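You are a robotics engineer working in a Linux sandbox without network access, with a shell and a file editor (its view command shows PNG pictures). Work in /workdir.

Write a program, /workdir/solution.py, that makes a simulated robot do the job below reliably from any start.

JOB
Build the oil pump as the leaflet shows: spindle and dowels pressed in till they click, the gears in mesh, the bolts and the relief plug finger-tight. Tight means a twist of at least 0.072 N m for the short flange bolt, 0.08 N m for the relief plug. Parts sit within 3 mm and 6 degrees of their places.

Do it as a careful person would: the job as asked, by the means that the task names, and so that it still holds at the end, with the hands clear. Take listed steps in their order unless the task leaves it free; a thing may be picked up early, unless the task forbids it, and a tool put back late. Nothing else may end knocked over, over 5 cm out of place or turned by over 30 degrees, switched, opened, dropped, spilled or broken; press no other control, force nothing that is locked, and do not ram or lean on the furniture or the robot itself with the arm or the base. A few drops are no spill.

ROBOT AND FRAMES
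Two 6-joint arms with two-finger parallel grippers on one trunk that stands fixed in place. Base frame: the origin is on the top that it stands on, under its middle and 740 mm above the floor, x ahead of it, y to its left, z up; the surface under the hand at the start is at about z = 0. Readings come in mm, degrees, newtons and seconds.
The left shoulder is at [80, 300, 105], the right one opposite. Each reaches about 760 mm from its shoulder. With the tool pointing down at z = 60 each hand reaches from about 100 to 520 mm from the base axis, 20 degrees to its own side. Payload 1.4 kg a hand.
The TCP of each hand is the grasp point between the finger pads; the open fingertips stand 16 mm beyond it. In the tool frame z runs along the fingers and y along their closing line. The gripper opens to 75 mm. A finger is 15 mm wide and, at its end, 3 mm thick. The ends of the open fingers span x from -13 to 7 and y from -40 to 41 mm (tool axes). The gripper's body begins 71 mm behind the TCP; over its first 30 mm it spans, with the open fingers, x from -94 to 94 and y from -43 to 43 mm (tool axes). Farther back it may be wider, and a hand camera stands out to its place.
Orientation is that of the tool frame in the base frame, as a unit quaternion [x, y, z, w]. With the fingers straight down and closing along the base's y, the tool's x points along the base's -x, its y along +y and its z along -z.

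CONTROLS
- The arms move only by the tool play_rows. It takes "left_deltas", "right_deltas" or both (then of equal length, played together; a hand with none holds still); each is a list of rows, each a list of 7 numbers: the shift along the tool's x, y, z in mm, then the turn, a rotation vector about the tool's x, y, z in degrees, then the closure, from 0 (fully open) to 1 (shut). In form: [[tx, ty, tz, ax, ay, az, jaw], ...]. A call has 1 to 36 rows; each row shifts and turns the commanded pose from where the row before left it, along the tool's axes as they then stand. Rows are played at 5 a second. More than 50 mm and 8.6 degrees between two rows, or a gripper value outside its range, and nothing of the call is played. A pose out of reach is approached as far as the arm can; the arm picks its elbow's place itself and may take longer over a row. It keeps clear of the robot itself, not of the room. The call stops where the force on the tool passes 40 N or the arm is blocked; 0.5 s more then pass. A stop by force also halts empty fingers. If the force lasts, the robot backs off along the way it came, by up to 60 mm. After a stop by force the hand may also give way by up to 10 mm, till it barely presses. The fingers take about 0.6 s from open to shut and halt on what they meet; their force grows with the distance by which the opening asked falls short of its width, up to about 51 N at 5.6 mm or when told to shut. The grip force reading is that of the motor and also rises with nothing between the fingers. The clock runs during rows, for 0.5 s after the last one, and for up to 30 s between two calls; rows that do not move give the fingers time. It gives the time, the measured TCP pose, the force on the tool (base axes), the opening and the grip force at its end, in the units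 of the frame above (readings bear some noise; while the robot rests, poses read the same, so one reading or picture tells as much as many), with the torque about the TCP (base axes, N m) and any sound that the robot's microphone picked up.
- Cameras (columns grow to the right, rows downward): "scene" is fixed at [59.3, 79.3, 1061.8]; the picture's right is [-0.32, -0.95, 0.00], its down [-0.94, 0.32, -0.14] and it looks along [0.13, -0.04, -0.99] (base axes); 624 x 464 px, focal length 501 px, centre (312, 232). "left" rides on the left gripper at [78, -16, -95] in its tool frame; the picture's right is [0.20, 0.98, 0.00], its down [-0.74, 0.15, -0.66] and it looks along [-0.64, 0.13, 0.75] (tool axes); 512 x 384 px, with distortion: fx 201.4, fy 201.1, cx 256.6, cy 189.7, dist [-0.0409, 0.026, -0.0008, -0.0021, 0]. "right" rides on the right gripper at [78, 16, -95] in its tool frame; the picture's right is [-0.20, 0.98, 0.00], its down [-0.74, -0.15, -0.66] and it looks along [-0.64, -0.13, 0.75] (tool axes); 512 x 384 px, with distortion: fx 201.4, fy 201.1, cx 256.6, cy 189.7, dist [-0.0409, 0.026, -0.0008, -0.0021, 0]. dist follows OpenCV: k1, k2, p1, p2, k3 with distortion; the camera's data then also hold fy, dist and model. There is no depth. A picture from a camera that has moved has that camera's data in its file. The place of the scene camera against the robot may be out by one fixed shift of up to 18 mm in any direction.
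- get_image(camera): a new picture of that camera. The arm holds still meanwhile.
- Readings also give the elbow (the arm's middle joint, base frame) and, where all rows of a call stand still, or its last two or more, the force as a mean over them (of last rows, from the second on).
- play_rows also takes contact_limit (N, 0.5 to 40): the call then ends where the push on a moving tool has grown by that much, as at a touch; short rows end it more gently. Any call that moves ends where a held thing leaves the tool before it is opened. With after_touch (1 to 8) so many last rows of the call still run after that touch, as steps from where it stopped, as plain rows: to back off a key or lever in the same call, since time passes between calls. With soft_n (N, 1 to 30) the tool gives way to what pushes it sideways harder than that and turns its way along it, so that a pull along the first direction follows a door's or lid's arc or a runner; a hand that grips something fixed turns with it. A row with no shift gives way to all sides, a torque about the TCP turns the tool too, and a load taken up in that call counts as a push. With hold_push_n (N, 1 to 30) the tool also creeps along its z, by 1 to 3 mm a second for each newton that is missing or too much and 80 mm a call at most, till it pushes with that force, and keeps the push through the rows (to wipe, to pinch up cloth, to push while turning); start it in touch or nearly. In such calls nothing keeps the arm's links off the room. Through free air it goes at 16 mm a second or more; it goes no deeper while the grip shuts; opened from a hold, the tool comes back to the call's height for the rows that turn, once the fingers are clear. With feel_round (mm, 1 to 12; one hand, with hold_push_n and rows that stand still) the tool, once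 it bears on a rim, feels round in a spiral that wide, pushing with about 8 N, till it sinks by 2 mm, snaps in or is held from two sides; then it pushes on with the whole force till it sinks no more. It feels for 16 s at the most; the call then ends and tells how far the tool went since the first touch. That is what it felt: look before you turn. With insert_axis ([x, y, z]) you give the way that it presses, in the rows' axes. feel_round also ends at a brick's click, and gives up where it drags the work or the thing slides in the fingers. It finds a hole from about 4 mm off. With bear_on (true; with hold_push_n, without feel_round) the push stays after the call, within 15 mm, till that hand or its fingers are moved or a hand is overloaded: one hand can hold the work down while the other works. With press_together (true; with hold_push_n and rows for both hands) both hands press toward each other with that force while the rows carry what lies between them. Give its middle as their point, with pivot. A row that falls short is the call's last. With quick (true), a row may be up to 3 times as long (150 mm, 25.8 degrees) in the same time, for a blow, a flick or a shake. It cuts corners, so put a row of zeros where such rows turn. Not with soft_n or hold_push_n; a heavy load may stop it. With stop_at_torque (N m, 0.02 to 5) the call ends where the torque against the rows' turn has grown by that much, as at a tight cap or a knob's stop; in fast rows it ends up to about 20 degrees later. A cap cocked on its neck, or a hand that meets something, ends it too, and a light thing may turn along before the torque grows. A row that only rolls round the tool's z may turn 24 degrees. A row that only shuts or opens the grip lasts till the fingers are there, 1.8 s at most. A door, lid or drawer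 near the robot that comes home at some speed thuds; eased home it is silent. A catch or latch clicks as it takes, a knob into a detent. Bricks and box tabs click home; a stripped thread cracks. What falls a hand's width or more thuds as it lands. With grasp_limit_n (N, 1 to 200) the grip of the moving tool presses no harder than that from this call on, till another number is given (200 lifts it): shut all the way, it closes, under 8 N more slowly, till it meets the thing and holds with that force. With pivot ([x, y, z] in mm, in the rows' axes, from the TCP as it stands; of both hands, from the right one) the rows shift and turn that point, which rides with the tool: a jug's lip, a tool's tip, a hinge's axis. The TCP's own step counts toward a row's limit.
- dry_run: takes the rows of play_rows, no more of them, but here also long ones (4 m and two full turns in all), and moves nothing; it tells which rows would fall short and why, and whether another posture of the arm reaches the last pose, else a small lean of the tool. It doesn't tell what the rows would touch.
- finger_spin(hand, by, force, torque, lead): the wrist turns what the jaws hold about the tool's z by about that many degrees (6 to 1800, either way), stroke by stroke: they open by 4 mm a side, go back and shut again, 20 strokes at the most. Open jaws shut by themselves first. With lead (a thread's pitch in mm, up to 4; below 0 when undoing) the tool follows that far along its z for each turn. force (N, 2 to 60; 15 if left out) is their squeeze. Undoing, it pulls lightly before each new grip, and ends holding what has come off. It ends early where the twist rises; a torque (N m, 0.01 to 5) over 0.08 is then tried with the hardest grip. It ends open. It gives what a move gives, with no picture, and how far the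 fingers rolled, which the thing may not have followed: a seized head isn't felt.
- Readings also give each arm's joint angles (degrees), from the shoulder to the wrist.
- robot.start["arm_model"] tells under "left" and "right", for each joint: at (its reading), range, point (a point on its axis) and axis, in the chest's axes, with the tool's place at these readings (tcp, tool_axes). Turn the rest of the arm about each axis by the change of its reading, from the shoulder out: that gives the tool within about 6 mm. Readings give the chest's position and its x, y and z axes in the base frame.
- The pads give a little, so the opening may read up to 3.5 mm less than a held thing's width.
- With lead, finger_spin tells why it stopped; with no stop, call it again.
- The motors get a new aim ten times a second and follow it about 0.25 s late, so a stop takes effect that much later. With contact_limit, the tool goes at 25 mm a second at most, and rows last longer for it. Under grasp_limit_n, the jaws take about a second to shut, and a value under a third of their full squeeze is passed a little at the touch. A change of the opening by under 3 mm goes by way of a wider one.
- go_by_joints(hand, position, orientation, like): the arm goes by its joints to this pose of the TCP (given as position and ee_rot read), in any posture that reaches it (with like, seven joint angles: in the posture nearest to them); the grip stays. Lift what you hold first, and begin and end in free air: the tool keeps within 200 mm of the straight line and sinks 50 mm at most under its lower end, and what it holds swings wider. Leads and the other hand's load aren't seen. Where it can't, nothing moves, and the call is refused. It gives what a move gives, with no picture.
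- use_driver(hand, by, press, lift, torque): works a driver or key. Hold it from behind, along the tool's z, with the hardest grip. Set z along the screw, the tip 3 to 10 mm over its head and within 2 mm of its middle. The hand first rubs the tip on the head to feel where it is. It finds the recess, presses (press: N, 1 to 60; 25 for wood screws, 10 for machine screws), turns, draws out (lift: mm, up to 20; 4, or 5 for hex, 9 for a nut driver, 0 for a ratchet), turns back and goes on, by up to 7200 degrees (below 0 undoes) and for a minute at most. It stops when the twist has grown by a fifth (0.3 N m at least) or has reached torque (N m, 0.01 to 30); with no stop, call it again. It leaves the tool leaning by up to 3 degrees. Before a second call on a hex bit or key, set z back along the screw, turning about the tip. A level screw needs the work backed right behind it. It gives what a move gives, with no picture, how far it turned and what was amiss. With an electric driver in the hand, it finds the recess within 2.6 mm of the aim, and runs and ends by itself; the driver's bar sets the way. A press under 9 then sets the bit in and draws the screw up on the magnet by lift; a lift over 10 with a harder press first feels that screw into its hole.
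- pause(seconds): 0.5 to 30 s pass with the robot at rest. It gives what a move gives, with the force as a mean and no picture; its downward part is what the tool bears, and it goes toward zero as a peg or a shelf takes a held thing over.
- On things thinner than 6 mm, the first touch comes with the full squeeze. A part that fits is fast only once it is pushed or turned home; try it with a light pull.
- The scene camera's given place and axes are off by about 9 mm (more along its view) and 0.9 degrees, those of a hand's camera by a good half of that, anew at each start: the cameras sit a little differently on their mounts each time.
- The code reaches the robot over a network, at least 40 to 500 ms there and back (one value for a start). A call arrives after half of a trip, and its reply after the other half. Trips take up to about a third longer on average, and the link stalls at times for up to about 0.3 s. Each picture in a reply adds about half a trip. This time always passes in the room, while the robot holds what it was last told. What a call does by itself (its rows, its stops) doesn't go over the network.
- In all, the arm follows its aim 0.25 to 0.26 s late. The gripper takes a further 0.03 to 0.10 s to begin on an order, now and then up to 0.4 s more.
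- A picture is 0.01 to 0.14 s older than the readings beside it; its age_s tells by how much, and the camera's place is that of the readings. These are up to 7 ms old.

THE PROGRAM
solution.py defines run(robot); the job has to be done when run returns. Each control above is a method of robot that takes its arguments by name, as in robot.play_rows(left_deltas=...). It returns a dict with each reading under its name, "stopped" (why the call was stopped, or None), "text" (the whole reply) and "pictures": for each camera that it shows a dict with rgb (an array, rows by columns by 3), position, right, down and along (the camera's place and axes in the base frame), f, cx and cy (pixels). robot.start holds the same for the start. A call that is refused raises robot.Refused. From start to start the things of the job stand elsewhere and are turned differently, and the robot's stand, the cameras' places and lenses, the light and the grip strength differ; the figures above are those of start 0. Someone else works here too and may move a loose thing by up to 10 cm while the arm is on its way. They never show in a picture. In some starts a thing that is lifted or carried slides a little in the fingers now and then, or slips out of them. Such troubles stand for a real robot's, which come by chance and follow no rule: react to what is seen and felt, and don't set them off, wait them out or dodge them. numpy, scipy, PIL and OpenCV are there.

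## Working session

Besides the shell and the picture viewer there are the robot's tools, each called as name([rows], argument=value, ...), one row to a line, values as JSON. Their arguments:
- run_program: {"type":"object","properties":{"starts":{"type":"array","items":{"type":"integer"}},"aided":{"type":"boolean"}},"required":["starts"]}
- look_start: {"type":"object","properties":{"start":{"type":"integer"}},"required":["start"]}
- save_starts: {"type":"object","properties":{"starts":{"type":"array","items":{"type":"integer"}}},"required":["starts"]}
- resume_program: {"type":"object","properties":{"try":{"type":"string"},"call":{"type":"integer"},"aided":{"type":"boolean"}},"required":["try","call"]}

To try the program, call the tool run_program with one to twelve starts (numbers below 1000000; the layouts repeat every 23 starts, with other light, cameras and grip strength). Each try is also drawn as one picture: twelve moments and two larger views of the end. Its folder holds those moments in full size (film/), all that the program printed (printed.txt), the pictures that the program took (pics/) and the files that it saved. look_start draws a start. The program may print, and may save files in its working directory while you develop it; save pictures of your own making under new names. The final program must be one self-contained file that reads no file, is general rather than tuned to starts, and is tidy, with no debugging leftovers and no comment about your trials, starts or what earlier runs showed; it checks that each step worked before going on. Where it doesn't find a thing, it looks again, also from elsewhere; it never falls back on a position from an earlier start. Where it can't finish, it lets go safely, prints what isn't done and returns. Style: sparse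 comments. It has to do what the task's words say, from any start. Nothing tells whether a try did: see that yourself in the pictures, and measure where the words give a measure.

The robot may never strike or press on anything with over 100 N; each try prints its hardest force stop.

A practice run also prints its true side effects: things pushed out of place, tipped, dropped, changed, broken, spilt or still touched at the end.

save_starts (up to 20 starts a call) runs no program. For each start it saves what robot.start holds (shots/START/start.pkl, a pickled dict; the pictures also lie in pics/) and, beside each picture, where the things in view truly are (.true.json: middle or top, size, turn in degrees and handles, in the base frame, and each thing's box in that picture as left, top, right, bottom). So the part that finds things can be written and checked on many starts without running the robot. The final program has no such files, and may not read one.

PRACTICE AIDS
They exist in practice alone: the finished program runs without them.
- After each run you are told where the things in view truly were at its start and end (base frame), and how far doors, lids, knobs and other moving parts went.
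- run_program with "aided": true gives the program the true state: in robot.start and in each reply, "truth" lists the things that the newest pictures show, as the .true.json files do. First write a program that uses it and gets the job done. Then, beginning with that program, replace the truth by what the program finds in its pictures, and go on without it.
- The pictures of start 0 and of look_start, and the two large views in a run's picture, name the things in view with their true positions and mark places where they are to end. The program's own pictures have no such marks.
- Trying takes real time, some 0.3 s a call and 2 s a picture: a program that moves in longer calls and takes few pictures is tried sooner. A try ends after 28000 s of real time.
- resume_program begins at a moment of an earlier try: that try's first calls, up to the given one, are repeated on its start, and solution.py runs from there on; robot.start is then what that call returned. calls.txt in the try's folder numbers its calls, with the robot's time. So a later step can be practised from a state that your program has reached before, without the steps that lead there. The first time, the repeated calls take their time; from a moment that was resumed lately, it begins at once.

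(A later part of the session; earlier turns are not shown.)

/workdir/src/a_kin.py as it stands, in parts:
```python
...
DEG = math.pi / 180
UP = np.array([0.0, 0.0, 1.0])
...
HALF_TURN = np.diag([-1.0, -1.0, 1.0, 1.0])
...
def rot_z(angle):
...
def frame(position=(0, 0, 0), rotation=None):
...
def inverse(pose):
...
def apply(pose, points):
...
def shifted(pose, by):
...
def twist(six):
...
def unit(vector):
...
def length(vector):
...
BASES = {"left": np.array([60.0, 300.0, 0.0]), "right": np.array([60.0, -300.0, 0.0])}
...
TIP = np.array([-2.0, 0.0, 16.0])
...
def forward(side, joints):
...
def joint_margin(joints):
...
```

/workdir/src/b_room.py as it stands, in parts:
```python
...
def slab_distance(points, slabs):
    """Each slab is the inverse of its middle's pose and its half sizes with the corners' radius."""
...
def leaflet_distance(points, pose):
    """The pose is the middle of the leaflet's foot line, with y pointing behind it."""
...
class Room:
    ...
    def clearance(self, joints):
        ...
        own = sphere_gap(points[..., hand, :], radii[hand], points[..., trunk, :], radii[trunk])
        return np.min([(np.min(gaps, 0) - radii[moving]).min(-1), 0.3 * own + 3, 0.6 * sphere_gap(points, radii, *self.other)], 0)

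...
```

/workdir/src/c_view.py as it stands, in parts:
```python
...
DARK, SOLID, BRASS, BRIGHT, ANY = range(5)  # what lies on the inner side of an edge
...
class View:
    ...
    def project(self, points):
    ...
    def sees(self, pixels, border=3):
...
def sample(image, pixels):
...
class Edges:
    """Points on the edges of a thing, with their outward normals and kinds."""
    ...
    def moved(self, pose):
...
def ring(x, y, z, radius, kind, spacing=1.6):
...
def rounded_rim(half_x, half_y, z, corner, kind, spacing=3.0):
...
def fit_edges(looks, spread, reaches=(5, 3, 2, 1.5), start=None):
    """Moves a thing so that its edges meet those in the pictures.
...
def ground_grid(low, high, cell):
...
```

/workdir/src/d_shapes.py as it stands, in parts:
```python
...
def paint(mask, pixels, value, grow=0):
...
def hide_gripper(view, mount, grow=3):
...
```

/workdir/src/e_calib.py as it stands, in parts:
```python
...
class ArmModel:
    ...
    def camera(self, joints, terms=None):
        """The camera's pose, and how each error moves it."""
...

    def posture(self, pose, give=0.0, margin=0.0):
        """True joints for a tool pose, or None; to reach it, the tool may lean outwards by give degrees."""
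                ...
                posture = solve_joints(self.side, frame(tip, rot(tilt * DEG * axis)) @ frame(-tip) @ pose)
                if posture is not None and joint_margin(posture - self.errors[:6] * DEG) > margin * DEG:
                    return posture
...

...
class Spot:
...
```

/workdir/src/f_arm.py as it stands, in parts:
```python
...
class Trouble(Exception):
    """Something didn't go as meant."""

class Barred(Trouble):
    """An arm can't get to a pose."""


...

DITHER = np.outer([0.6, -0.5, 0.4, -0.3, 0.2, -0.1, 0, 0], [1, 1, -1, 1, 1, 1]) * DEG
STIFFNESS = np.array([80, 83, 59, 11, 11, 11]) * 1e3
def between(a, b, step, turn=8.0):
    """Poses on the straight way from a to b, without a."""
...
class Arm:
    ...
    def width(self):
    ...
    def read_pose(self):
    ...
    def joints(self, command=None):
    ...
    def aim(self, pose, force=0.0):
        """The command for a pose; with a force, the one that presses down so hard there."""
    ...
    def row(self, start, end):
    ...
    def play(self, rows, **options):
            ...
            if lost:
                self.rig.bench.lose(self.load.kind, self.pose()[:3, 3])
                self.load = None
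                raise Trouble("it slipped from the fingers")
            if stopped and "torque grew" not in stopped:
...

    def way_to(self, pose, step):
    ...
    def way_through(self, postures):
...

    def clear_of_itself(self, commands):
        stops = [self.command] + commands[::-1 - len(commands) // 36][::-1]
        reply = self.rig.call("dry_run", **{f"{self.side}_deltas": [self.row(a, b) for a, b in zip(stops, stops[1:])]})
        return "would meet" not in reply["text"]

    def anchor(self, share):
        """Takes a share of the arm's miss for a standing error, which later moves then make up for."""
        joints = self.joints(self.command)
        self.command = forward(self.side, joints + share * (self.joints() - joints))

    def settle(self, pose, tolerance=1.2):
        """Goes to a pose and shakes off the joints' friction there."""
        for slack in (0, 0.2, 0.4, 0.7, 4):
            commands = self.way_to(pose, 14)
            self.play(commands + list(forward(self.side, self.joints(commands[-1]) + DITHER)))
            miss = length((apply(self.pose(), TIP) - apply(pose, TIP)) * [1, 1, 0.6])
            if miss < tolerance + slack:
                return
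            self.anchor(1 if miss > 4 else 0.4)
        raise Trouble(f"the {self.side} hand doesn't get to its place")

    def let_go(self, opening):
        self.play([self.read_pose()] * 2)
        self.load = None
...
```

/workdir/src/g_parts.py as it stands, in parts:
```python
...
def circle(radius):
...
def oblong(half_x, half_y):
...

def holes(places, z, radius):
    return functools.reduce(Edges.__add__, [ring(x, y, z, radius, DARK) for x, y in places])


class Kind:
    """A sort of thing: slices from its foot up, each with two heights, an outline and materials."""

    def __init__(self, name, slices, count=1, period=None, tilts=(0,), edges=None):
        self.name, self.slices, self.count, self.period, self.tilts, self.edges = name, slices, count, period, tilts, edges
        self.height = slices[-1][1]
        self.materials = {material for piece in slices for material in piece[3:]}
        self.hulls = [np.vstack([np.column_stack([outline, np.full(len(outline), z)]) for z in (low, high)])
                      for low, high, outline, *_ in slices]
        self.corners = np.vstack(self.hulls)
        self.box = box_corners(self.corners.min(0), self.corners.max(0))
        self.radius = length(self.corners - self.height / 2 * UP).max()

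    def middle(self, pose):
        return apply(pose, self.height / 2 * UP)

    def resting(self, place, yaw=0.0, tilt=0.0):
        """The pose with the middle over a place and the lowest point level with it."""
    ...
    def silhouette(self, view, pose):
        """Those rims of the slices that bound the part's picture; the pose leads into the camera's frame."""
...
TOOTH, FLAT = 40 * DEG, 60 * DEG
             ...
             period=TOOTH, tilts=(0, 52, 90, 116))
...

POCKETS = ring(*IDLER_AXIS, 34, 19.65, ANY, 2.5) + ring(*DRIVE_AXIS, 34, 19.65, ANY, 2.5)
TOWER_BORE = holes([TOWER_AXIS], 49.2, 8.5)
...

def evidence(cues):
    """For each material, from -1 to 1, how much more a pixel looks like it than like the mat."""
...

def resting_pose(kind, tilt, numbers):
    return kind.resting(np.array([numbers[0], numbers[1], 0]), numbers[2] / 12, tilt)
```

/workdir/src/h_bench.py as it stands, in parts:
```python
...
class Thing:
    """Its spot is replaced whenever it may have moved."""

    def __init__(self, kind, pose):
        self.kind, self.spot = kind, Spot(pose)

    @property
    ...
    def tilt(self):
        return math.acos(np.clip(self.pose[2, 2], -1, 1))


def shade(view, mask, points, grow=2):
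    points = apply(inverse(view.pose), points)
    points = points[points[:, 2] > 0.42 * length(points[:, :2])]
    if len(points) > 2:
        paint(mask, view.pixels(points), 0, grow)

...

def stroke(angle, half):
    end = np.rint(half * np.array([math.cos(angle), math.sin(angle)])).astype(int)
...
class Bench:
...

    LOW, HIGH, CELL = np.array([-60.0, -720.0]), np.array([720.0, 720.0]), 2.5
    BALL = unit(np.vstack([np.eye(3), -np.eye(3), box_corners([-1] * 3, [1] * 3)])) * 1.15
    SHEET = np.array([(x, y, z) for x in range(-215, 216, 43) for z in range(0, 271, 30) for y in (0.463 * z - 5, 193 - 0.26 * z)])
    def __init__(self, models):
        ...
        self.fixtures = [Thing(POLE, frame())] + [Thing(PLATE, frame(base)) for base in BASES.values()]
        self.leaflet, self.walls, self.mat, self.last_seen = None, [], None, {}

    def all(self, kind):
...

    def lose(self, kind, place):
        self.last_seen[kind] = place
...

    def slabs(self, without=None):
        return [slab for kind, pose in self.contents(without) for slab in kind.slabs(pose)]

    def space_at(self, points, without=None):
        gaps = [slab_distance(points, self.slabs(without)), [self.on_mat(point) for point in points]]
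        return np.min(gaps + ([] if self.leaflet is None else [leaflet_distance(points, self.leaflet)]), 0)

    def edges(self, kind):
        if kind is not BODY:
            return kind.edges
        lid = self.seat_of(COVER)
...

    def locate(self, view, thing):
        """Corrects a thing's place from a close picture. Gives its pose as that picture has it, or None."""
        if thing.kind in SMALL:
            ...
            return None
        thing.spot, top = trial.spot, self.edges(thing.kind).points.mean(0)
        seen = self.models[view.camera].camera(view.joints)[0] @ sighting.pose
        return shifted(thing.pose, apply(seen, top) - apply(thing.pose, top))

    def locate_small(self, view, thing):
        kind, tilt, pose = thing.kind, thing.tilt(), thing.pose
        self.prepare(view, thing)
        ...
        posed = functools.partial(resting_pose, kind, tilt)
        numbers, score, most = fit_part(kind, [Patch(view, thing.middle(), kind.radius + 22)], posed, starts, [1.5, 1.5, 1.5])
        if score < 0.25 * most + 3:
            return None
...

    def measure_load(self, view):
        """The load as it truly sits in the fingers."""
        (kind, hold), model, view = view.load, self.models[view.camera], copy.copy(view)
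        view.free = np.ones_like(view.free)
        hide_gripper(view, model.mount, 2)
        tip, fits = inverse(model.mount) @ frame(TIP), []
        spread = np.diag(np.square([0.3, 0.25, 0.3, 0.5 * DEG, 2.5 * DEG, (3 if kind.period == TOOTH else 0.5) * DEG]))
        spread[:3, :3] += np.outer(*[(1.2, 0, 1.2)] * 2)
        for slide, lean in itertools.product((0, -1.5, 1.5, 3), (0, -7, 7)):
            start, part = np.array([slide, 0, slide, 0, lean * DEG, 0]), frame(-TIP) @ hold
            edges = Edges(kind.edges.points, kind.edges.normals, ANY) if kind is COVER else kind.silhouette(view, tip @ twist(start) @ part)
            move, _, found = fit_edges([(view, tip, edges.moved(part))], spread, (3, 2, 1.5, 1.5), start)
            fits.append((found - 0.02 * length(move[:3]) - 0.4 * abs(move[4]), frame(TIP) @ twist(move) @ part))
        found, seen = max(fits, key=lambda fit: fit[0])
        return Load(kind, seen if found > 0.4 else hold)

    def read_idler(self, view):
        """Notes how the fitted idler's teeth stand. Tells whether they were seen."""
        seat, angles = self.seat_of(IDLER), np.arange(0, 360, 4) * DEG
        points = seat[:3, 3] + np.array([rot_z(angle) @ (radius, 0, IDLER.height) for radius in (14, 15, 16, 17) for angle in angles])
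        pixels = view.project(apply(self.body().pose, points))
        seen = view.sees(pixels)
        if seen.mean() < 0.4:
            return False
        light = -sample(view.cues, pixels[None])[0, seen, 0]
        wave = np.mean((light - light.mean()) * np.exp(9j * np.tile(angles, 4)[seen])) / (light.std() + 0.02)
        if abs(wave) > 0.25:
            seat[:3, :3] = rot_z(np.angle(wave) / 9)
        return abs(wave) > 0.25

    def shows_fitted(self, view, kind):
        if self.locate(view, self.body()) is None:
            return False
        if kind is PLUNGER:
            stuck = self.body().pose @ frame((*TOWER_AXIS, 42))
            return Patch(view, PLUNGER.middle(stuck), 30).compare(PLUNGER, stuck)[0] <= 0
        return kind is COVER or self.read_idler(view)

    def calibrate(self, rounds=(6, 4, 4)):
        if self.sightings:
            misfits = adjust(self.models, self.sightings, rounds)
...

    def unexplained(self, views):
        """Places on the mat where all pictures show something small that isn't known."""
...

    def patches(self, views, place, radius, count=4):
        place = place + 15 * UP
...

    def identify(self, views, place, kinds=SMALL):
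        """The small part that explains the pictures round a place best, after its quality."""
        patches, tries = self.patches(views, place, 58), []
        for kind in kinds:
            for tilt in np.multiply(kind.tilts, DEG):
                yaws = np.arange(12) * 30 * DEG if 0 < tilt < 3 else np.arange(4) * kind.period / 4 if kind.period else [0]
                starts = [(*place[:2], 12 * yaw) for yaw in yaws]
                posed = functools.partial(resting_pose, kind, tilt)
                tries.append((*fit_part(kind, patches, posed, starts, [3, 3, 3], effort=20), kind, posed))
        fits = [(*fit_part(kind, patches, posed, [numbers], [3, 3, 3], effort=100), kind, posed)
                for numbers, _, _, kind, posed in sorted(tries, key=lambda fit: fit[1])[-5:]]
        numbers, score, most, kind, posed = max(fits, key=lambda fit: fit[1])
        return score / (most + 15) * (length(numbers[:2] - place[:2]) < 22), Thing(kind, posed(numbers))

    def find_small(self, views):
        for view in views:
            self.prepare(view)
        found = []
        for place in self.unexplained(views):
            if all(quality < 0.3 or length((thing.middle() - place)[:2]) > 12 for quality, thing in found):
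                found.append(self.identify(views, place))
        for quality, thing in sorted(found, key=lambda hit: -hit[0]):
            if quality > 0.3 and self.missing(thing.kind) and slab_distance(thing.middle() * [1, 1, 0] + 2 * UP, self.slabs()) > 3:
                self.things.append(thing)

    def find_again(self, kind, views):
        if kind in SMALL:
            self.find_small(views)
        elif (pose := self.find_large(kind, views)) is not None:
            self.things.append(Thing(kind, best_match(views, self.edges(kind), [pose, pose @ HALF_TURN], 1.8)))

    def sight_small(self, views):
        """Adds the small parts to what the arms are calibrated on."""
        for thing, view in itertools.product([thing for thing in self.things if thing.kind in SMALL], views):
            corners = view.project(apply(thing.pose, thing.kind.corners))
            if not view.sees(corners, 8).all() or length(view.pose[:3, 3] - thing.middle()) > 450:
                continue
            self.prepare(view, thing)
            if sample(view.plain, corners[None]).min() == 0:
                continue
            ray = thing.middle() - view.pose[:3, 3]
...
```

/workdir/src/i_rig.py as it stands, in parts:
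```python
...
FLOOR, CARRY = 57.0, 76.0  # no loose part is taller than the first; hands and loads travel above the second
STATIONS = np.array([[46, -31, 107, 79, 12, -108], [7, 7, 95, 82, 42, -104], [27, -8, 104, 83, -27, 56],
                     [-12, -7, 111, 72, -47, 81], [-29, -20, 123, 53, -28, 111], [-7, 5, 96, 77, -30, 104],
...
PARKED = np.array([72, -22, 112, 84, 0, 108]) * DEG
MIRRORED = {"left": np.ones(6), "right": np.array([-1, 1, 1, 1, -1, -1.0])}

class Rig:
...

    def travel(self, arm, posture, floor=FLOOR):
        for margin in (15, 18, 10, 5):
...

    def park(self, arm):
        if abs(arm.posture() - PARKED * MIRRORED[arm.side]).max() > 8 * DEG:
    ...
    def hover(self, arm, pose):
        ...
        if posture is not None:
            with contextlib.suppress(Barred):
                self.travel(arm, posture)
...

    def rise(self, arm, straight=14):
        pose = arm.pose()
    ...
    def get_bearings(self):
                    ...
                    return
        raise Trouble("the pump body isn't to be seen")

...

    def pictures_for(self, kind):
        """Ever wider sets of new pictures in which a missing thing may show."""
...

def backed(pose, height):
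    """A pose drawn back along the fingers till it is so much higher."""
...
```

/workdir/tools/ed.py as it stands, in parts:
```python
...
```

```bash
cd /workdir && cp -r src src_024
cd tools && cat > e1.py <<'E'
from ed import *
sub('b','0.3 * own + 3','0.5 * own + 1')
# ---- calibration
sub('e','''    def posture(self, pose, give=0.0, margin=0.0):''','''    def margin(self, posture):
        """Degrees left to the joints' ends, which hold both for the true angles and for the read ones."""
        return min(joint_margin(posture), joint_margin(posture - self.errors[:6] * DEG)) / DEG

    def posture(self, pose, give=0.0, margin=0.0):''')
sub('e','joint_margin(posture - self.errors[:6] * DEG) > margin * DEG:','self.margin(posture) > margin:')
# ---- arm
swap('f','class Barred','DITHER =','''class Detour(Trouble):
    """Nothing went wrong, but the work has to be planned anew."""


class Stuck(Exception):
    """The job can't be finished."""


# hold: the part's pose in the tool's frame; attitude: for a part that was only pinched anyhow, how the hand stood
Load = collections.namedtuple("Load", "kind hold attitude", defaults=[None])

''')
sub('f','''                self.rig.bench.lose(self.load.kind, self.pose()[:3, 3])
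                self.load = None
                raise''','''                self.rig.bench.lose(self.load.kind, self.pose()[:3, 3], dropped=True)
                self.load = None
                with contextlib.suppress(Trouble):
                    self.play([self.width() + 8])
                raise''')
swap('f','    def clear_of_itself','    def anchor','''    def clear_of_itself(self, commands):
        truly = forward(self.side, self.posture(commands[-1]))
        stops = [self.command] + commands[::-1 - len(commands) // 35][::-1] + [truly]
        reply = self.rig.call("dry_run", **{f"{self.side}_deltas": [self.row(a, b) for a, b in zip(stops, stops[1:])]})
        return "would meet" not in reply["text"]

    def shake(self, commands):
        """Follows commands and shakes off the joints' friction at their end."""
        self.play(commands + list(forward(self.side, self.joints(commands[-1]) + DITHER)))

''')
swap('f','    def settle','    def let_go','''    def settle(self, pose, tolerance=1.2):
        for slack in (0, 0.2, 0.4, 0.7, 4):
            self.shake(self.way_to(pose, 14))
            miss = length((apply(self.pose(), TIP) - apply(pose, TIP)) * [1, 1, 0.6])
            if miss < tolerance + slack:
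                return
            if miss > 9:
                break
            self.anchor(3 / miss if miss > 4 else 0.4)
        self.barred.append(pose)
        raise Trouble(f"the {self.side} hand doesn't get to its place")

''')
# ---- parts
swap('g','def holes','class Kind','''def holes(places, z, radius):
    return [ring(x, y, z, radius, DARK) for x, y in places]


def pocket(x, y):
    rim = ring(x, y, 34, 19.65, ANY, 2.5)
    return rim[rim.points[:, 0] * np.sign(x) > 2]


''')
swap('g','    """A sort of thing','        self.height =','''    """A sort of thing: slices from its foot up, each with two heights, an outline and materials.

    The top of a large thing is given by its rim and the marks on it."""

    def __init__(self, name, slices, count=1, period=None, tilts=(0,), top=()):
        self.name, self.slices, self.count, self.period, self.tilts, self.top = name, slices, count, period, tilts, top
        self.edges = sum(top[1:], top[0]) if top else None
''')
sub('g','''        self.radius = length(self.corners - self.height / 2 * UP).max()
''','''        self.radius = length(self.corners - self.height / 2 * UP).max()
        self.centre = np.average([hull.mean(0) for hull in self.hulls], 0, [np.ptp(hull, axis=0).prod() for hull in self.hulls])
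''')
swap('g','POCKETS = ','def evidence','''TOWER_BORE = ring(*TOWER_AXIS, 49.2, 8.5, DARK)
BODY = Kind("pump body", [(0, 34, oblong(54, 29)), (0, 30, oblong(12, 14) + (66, 0)), (0, 49.5, circle(15) + TOWER_AXIS)],
            top=[rounded_rim(54, 29, 34, 9, SOLID), *holes(BOLT_HOLES, 34, 4.15), *holes(DOWEL_HOLES, 34, 5.15),
                 pocket(*IDLER_AXIS), pocket(*DRIVE_AXIS), TOWER_BORE])
COVER = Kind("cover", [(0, 15, oblong(54, 29))], period=2 * math.pi,
             top=[rounded_rim(54, 29, 9.4, 9.4, SOLID), *holes(BOLT_HOLES, 14.4, 4.55), *holes(DOWEL_HOLES, 9.6, 5.2),
                  ring(*IDLER_AXIS, 14.5, 6.2, BRASS), ring(*DRIVE_AXIS, 15.4, 9.9, DARK)])
BOLT_RACK = Kind("bolt holder", [(0, 22, oblong(72, 42))],
                 top=[rounded_rim(72, 42, 22, 5.5, BRIGHT), *holes([(48, 0)], 22, 8.45),
                      *holes([(-46, 23), (0, 23), (-46, -23), (0, -23)], 22, 4.35)])
PARTS_RACK = Kind("parts holder", [(0, 14, oblong(70, 46))],
                  top=[rounded_rim(70, 46, 14, 5.5, BRIGHT), *holes([(46, -25)], 14, 8.4),
                       *holes([(-46, 23), (46, 23)], 14, 6.35), *holes([(-46, -25), (0, -25)], 14, 5.35)])
LARGE = BODY, COVER, BOLT_RACK, PARTS_RACK

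POLE = Kind("pole", [(0, 50, circle(51)), (50, 115, circle(47)), (115, 250, circle(29)), (250, 700, circle(29))],
            top=[ring(0, 0, 0, 48.5, SOLID, 3)])
PLATE = Kind("base plate", [(0, 3, oblong(38, 102))], top=[rounded_rim(36, 100, 2, 6, SOLID)])
PLINTH = Kind("room over a base plate", [(0, 55, oblong(34, 103))])


''')
sub('g','''def resting_pose(kind, tilt, numbers):
    return kind.resting(np.array([numbers[0], numbers[1], 0]), numbers[2] / 12, tilt)''','''def resting_pose(kind, tilt, level, numbers):
    return kind.resting(np.array([numbers[0], numbers[1], level]), numbers[2] / 12, tilt)''')
# ---- bench
sub('h','''    """Its spot is replaced whenever it may have moved."""

    def __init__(self, kind, pose):
        self.kind, self.spot = kind, Spot(pose)
''','''    """Its spot is replaced whenever it may have moved. The pose of a vague thing is no more than a guess."""

    def __init__(self, kind, pose, vague=False):
        self.kind, self.spot, self.vague = kind, Spot(pose), vague
''')
sub('h','''        return math.acos(np.clip(self.pose[2, 2], -1, 1))
''','''        return math.acos(np.clip(self.pose[2, 2], -1, 1))

    def yaw(self):
        return math.atan2(-self.pose[0, 1], self.pose[1, 1])
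''')
sub('h','def shade(view, mask, points, grow=2):','def shade(view, mask, points, value=0, grow=2):')
sub('h','paint(mask, view.pixels(points), 0, grow)','paint(mask, view.pixels(points), value, grow)')
sub('h','''def stroke(angle, half):''','''def inside_by(outline, place):
    return cv2.pointPolygonTest(outline, (float(place[0]), float(place[1])), True)


def stroke(angle, half):''')
sub('h','''    LOW, HIGH, CELL = np.array([-60.0, -720.0]), np.array([720.0, 720.0]), 2.5
''','''    CELL = 2.5
    GRID = ground_grid((-60, -720), (720, 720), CELL)
''')
sub('h','''        self.leaflet, self.walls, self.mat, self.last_seen = None, [], None, {}
''','''        self.leaflet, self.walls, self.mat = None, [], None
        self.clutter, self.from_clutter = np.zeros(self.GRID.shape[:2], np.uint8), None
        self.hints, self.letdowns, self.dropped_at = collections.defaultdict(list), [], None
''')
swap('h','    def lose','    def put','''    def lose(self, kind, place, dropped=False):
        self.hints[kind].append(place)
        if dropped:
            self.dropped_at = place

    def forget(self, thing):
        """Gives up a thing that wasn't as it seemed."""
        self.things.remove(thing)
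        self.letdowns.append(thing.middle())
        self.lose(thing.kind, thing.middle())

''')
swap('h','    def slabs','    def edges','''    def slabs(self, without=None):
        return [slab for kind, pose in self.contents(without) for slab in (PLINTH if kind is PLATE else kind).slabs(pose)]

    def space_at(self, points, without=None):
        cells = (points - self.GRID[0, 0])[None, :, 1::-1] / self.CELL
        gaps = [slab_distance(points, self.slabs(without)), sample(self.from_clutter, cells)[0],
                [inside_by(self.mat, point) for point in points]]
        return np.min(gaps + ([] if self.leaflet is None else [leaflet_distance(points, self.leaflet)]), 0)

''')
sub('h','''    def locate(self, view, thing):
        """Corrects a thing's place from a close picture. Gives its pose as that picture has it, or None."""''','''    def locate(self, view, thing, point=(0, 0, 0)):
        """Corrects a thing's place from a close picture. Gives its pose, with a point of it where that picture has it, or None."""''')
sub('h','''        thing.spot, top = trial.spot, self.edges(thing.kind).points.mean(0)
        seen = self.models[view.camera].camera(view.joints)[0] @ sighting.pose
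        return shifted(thing.pose, apply(seen, top) - apply(thing.pose, top))
''','''        thing.spot, seen = trial.spot, self.models[view.camera].camera(view.joints)[0] @ sighting.pose
        return shifted(thing.pose, apply(seen, point) - apply(thing.pose, point))
''')
swap('h','        kind, tilt, pose = thing.kind, thing.tilt(), thing.pose','        numbers, score, most = fit_part(kind, [Patch(view, thing.middle(), kind.radius + 22)]','''        kind, tilt = thing.kind, thing.tilt()
        self.prepare(view, thing)
        turns = np.arange(-2, 3) * kind.period / 5 if kind.period and not 0.1 < tilt < 3 else [0]
        starts = [(*(thing.middle()[:2] + shift), 12 * (thing.yaw() + turn))
                  for turn in turns for shift in itertools.product((0, -2.5, 2.5), repeat=2)]
        posed = functools.partial(resting_pose, kind, tilt, 0)
''')
sub('h','if score < 0.25 * most + 3:','if score < 0.25 * most + 3 or length(numbers[:2] - thing.middle()[:2]) > 10:')
swap('h','    def measure_load','    def calibrate','''    def measure_load(self, view):
        """The load as it truly sits in the fingers. One picture can't tell a small lean from a shift."""
        (kind, hold, _), model, view = view.load, self.models[view.camera], copy.copy(view)
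        view.free = np.ones_like(view.free)
        hide_gripper(view, model.mount, 2)
        tip, part = inverse(model.mount) @ frame(TIP), frame(-TIP) @ hold

        def fit(slide, lean, play):
            spread = np.diag(np.square([0.3, 0.25, 0.3, 0.5 * DEG, play * DEG, (3 if kind.period == TOOTH else 0.5) * DEG]))
            spread[:3, :3] += np.outer(*[(1.2, 0, 1.2)] * 2)
            start = np.array([slide, 0, slide, 0, lean * DEG, 0])
            edges = Edges(kind.edges.points, kind.edges.normals, ANY) if kind is COVER else kind.silhouette(view, tip @ twist(start) @ part)
            move, _, found = fit_edges([(view, tip, edges.moved(part))], spread, (3, 2, 1.5, 1.5), start)
            return found - 0.02 * length(move[:3]) - 0.4 * abs(move[4]), move

        for leans, play in (((0, -7, 7), 2.5), ((0,), 0.25)):
            found, move = max((fit(slide, lean, play) for slide in (0, -1.5, 1.5, 3) for lean in leans), key=lambda each: each[0])
            if abs(move[4]) > 3.5 * DEG:
                break
        return Load(kind, frame(TIP) @ twist(move) @ part if found > 0.4 else hold)

    def read_teeth(self, view, kind):
        """Notes how a fitted gear's teeth stand. Tells whether they were seen."""
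        seat, angles = self.seat_of(kind), np.arange(0, 360, 4) * DEG
        points = seat[:3, 3] * [1, 1, 0] + np.array([rot_z(angle) @ (radius, 0, 34) for radius in (14, 15, 16, 17) for angle in angles])
        pixels = view.project(apply(self.body().pose, points))
        seen = view.sees(pixels)
        if seen.mean() < 0.4:
            return False
        light = -sample(view.cues, pixels[None])[0, seen, 0]
        wave = np.mean((light - light.mean()) * np.exp(9j * np.tile(angles, 4)[seen])) / (light.std() + 0.02)
        if abs(wave) > 0.25:
            seat[:3, :3] = rot_z(np.angle(wave) / 9)
        return abs(wave) > 0.25

    def shows_plunger(self, view):
        pixels = view.project(apply(self.body().pose, ring(*TOWER_AXIS, 51, 4, ANY).points))
        return view.sees(pixels).all() and np.median(sample(view.cues, pixels[None])[0, :, 0]) > 0.5

    def shows_fitted(self, view, kind):
        if self.locate(view, self.body()) is None:
            return False
        return kind is COVER or (self.shows_plunger(view) if kind is PLUNGER else self.read_teeth(view, kind))

''')
swap('h','    def unexplained','    def patches','''    def strangeness(self, views, points):
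        """For each point, the share of the pictures that show something unknown there, and their weight."""
        total = np.zeros(points.shape[:2] + (2,), np.float32)
        for view in views:
            mat, local = matlike(view.cues), apply(inverse(view.pose), points)
            telling = (view.plain > 0) | (mat > 0.6)
            weight = (local[..., 2] > 0.45 * length(local)) * (length(local) < 620) * (400 / length(local)) ** 2
            total += sample(np.dstack([telling * (1 - mat), telling]).astype(np.float32), view.pixels(local)) * weight[..., None]
        return total[..., 0] / (total[..., 1] + 0.1), total[..., 1]

    def map_mat(self, views):
        share, weight = self.strangeness(views, self.GRID + 5 * UP)
        if self.mat is None:
            bare = cv2.erode(((share < 0.3) & (weight > 0.3)).astype(np.uint8), np.ones((9, 9)))
            self.mat = cv2.convexHull(self.GRID[bare > 0, :2].astype(np.float32))
        self.clutter[weight > 1] = share[weight > 1] > 0.6
        self.from_clutter = self.CELL * cv2.distanceTransform(1 - cv2.morphologyEx(self.clutter, cv2.MORPH_OPEN, np.ones((3, 3))), cv2.DIST_L2, 3)

    def unexplained(self, views, outline, level):
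        """Places on a level surface where all pictures show something small that isn't known."""
        peaks = []
        for height in (5, 19, 37):
            share, _ = self.strangeness(views, self.GRID + (level + height) * UP)
            long = np.max([cv2.morphologyEx(share, cv2.MORPH_OPEN, stroke(k * 15 * DEG, 14)) for k in range(12)], 0)
            peaks.append(cv2.GaussianBlur(share - long, (0, 0), 0.8))
        peak = np.max(peaks, 0)
        labels, count = ndimage.label((peak > 0.3) & (peak > 0.7 * cv2.dilate(peak, np.ones((7, 7)))))
        places = [self.GRID[labels == k].mean(0) for k in 1 + np.argsort(ndimage.minimum(-peak, labels, range(1, count + 1)))]
        return [place + level * UP for place in places if inside_by(outline, place) > 0 and self.could_rest(place + level * UP)]

    def could_rest(self, place):
        reach = min(length((place - base)[:2]) for base in BASES.values())
        return place[0] > -15 and 58 < reach < 625 and slab_distance(place + 6 * UP, self.slabs()) > 0.3

''')
swap('h','    def identify','    def sight_small','''    def identify(self, views, place, kinds=SMALL):
        """The small part that explains the pictures round a place best, after its quality."""
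        patches, tries = self.patches(views, place, 58), []
        for kind in kinds:
            for tilt in np.multiply(kind.tilts, DEG):
                yaws = np.arange(12) * 30 * DEG if 0 < tilt < 3 else np.arange(4) * kind.period / 4 if kind.period else [0]
                starts = [(*place[:2], 12 * yaw) for yaw in yaws]
                posed = functools.partial(resting_pose, kind, tilt, place[2])
                tries.append((*fit_part(kind, patches, posed, starts, [3, 3, 3], effort=20), kind, posed))
        fits = [(*fit_part(kind, patches, posed, [numbers + (0, 0, 12 * turn)], [3, 3, 3], effort=100), kind, posed)
                for numbers, _, _, kind, posed in sorted(tries, key=lambda fit: fit[1])[-5:]
                for turn in (0, math.pi)[:1 + (kind in (BOLT, DRIVE, PLUG) and abs(posed(numbers)[2, 2]) < 0.9)]]
        numbers, score, most, kind, posed = max(fits, key=lambda fit: fit[1])
        thing = Thing(kind, posed(numbers))
        rays = [unit(patch.view.pose[:3, 3] - thing.middle()) for patch in patches if patch.compare(kind, thing.pose) @ (1, -0.2) > 1.5]
        thing.vague = all(length(a - b) < 0.2 for a, b in itertools.combinations(rays, 2))
        letdowns = sum(length((other - thing.middle())[:2]) < 20 for other in self.letdowns)
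        return score / (most + 15) * (length(numbers[:2] - place[:2]) < 22) - 0.1 * letdowns, thing

    def find_small(self, views, focus=None):
        """Adds the missing small parts. One that shows from a single side only gives a hint, unless it was in focus."""
        for view in views:
            self.prepare(view)
        self.map_mat(views)
        found = []
        for place in self.unexplained(views, self.mat, 0):
            if all(quality < 0.45 or length((thing.middle() - place)[:2]) > 12 for quality, thing in found):
                found.append(self.identify(views, place))
        for quality, thing in sorted(found, key=lambda hit: hit[1].vague - hit[0]):
            if quality > 0.3 and self.missing(thing.kind) and self.could_rest(thing.middle() * [1, 1, 0]):
                if thing.vague and (focus is None or length((thing.middle() - focus)[:2]) > 30):
                    self.hints[thing.kind].insert(0, thing.middle())
                else:
                    self.things.append(thing)
        for view in views:
            self.prepare(view)
        self.map_mat(views)

    def levelled(self, view):
        """A copy of a picture in which the bare tops of the large things look like the mat."""
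        view, tops = copy.copy(view), np.zeros_like(view.free)
        pieces = [(apply(pose, hull), kind, pose, k) for kind, pose in self.contents() for k, hull in enumerate(kind.hulls)]
        for hull, kind, pose, k in sorted(pieces, key=lambda piece: piece[0][:, 2].max()):
            shade(view, tops, hull)
            if kind in LARGE and k == 0:
                rim, *marks = kind.top
                shade(view, tops, apply(pose, rim.points - 2.5 * rim.normals), 1 + LARGE.index(kind), 0)
                for mark in marks:
                    shade(view, tops, apply(pose, mark.points + mark.normals))
        view.cues, view.plain = view.cues.copy(), view.plain.copy()
        for label in np.unique(tops * view.free)[1:]:
            top = tops * view.free == label
            cues = view.cues[top] - np.median(view.cues[top], 0)
            cues[:, 1] = np.clip(abs(cues[:, 0]) / 0.3 - 0.4, 0, 1)
            view.cues[top], view.plain[top] = cues, 1
        return view

    def find_stray(self, kind, views):
        """Looks for a small part on top of the large things."""
        views, found = [self.levelled(view) for view in views], []
        for rim in (apply(pose, other.top[0].points) for other, pose in self.contents() if other in LARGE):
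            outline = cv2.convexHull(rim[:, :2].astype(np.float32))
            found += [self.identify(views, place, [kind]) for place in self.unexplained(views, outline, rim[0, 2] + 0.5)]
        quality, thing = max((hit for hit in found if not hit[1].vague), key=lambda hit: hit[0], default=(0, None))
        if quality > 0.25:
            self.things.append(Thing(kind, thing.pose, vague=True))

    def find_again(self, kind, views, focus):
        if kind in SMALL:
            self.find_small(views, focus)
        elif (pose := self.find_large(kind, views)) is not None:
            self.things.append(Thing(kind, best_match(views, self.edges(kind), [pose, pose @ HALF_TURN], 1.8)))

''')
sub('h','[thing for thing in self.things if thing.kind in SMALL], views)','[thing for thing in self.things if thing.kind in SMALL], views)')
# ---- rig
swap('i','STATIONS = ','MIRRORED','''STATIONS = np.array([[46, -31, 107, 79, 12, -108], [7, 7, 95, 81, 42, -104], [27, -8, 105, 81, -27, 56],
                     [-12, -7, 111, 72, -47, 81], [-29, -20, 123, 53, -28, 111], [-7, 5, 96, 77, -30, 104],
                     [49, 2, 98, 79, -35, 112], [94, -43, 127, 78, -20, 111]]) * DEG
PARKED = np.array([72, -23, 115, 80, 0, 108]) * DEG
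''')
swap('i','    def travel','    def park','''    def travel(self, arm, posture, floor=FLOOR, then=()):
        """Goes to a posture, provided that the arm can then follow some further commands."""
        for margin in (15, 18, 10, 5):
            route = self.room(arm, floor=floor).route(arm.posture(arm.command), posture, margin, self.random)
            if route and arm.clear_of_itself([*(commands := arm.way_through(route[1:])), *then]):
                arm.play(commands)
                if length(arm.read_pose()[:3, 3] - arm.command[:3, 3]) > 7:
                    arm.shake([arm.command])
                    arm.anchor(1)
                if length(arm.pose()[:3, 3] - arm.model.tool(posture)[:3, 3]) < 12:
                    return
            elif arm.load is None and arm.opening < arm.width() - 3:
                arm.play([arm.opening])
        raise Detour(f"there is no free way for the {arm.side} arm")

''')
swap('i','''            with contextlib.suppress(Barred):''','    def rise','''            with contextlib.suppress(Detour):
                self.travel(arm, posture, then=[arm.aim(stop) for stop in between(arm.model.tool(posture), pose, 30)])
                return
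        arm.barred.append(pose)
        raise Detour(f"the {arm.side} hand has to come another way")

''')
swap('i','    def pictures_for','def backed','''    def resurvey(self):
        views = []
        for arm in self.arms:
            self.park(self.other(arm))
            views += self.survey(arm, 3 * DEG)
        return views

    def comb(self, side):
        places = [np.array([x, side * y, 0.0]) for x in (120, 260, 400) for y in (60, 210, 360, 510)]
        bearings = self.random.uniform(-100, 100, len(places)) * DEG
        return [view for place, bearing in zip(places, bearings) if inside_by(self.bench.mat, place) > 0
                for view in self.view_of(place, bearing)]

    def searches(self, kind):
        """Looks ever more widely while a thing is missing, and gives each set of pictures that didn't show it."""
        bench, hints, follows = self.bench, self.bench.hints[kind], 0
        sweeps = [self.resurvey, functools.partial(self.comb, 1), functools.partial(self.comb, -1)]
        while bench.missing(kind):
            if hints and follows < 4:
                focus, follows = hints.pop(), follows + 1
                views = [view for bearing in (-85, 0, 85) for view in self.view_of(focus, bearing * DEG)]
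            elif sweeps:
                focus, follows, views = None, 0, sweeps.pop(0)()
            else:
                bench.letdowns.clear()
                raise Trouble(f"the {kind.name} isn't to be seen")
            bench.find_again(kind, views, focus)
            if bench.missing(kind):
                yield views
        hints.clear()

    def find(self, kind):
        for _ in self.searches(kind):
            pass


''')
sub('i','raise Trouble("the pump body isn\'t to be seen")','raise Stuck("the pump body isn\'t to be seen")')
E
python e1.py && grep -n "Barred\|on_mat\|last_seen\|read_idler" ../src/*.py
```

```text
../src/k_job.py:155:                attempt += not isinstance(trouble, Barred)
../src/k_job.py:225:                    self.bench.read_idler(view)
```

```bash
cd /workdir && ls && wc -l src/*.py
```

```text
G.pkl
V.npy
exp
layouts.pkl
obs.pkl
obs_gamma.pkl
pics
prep0.pkl
prep1.pkl
runs
shots
solution.py
src
src_024
src_old
start0
tools
v
   140 src/a_kin.py
    93 src/b_room.py
   245 src/c_view.py
    79 src/d_shapes.py
   127 src/e_calib.py
   148 src/f_arm.py
   209 src/g_parts.py
   435 src/h_bench.py
   180 src/i_rig.py
   198 src/j_plan.py
   304 src/k_job.py
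  2158 total
```

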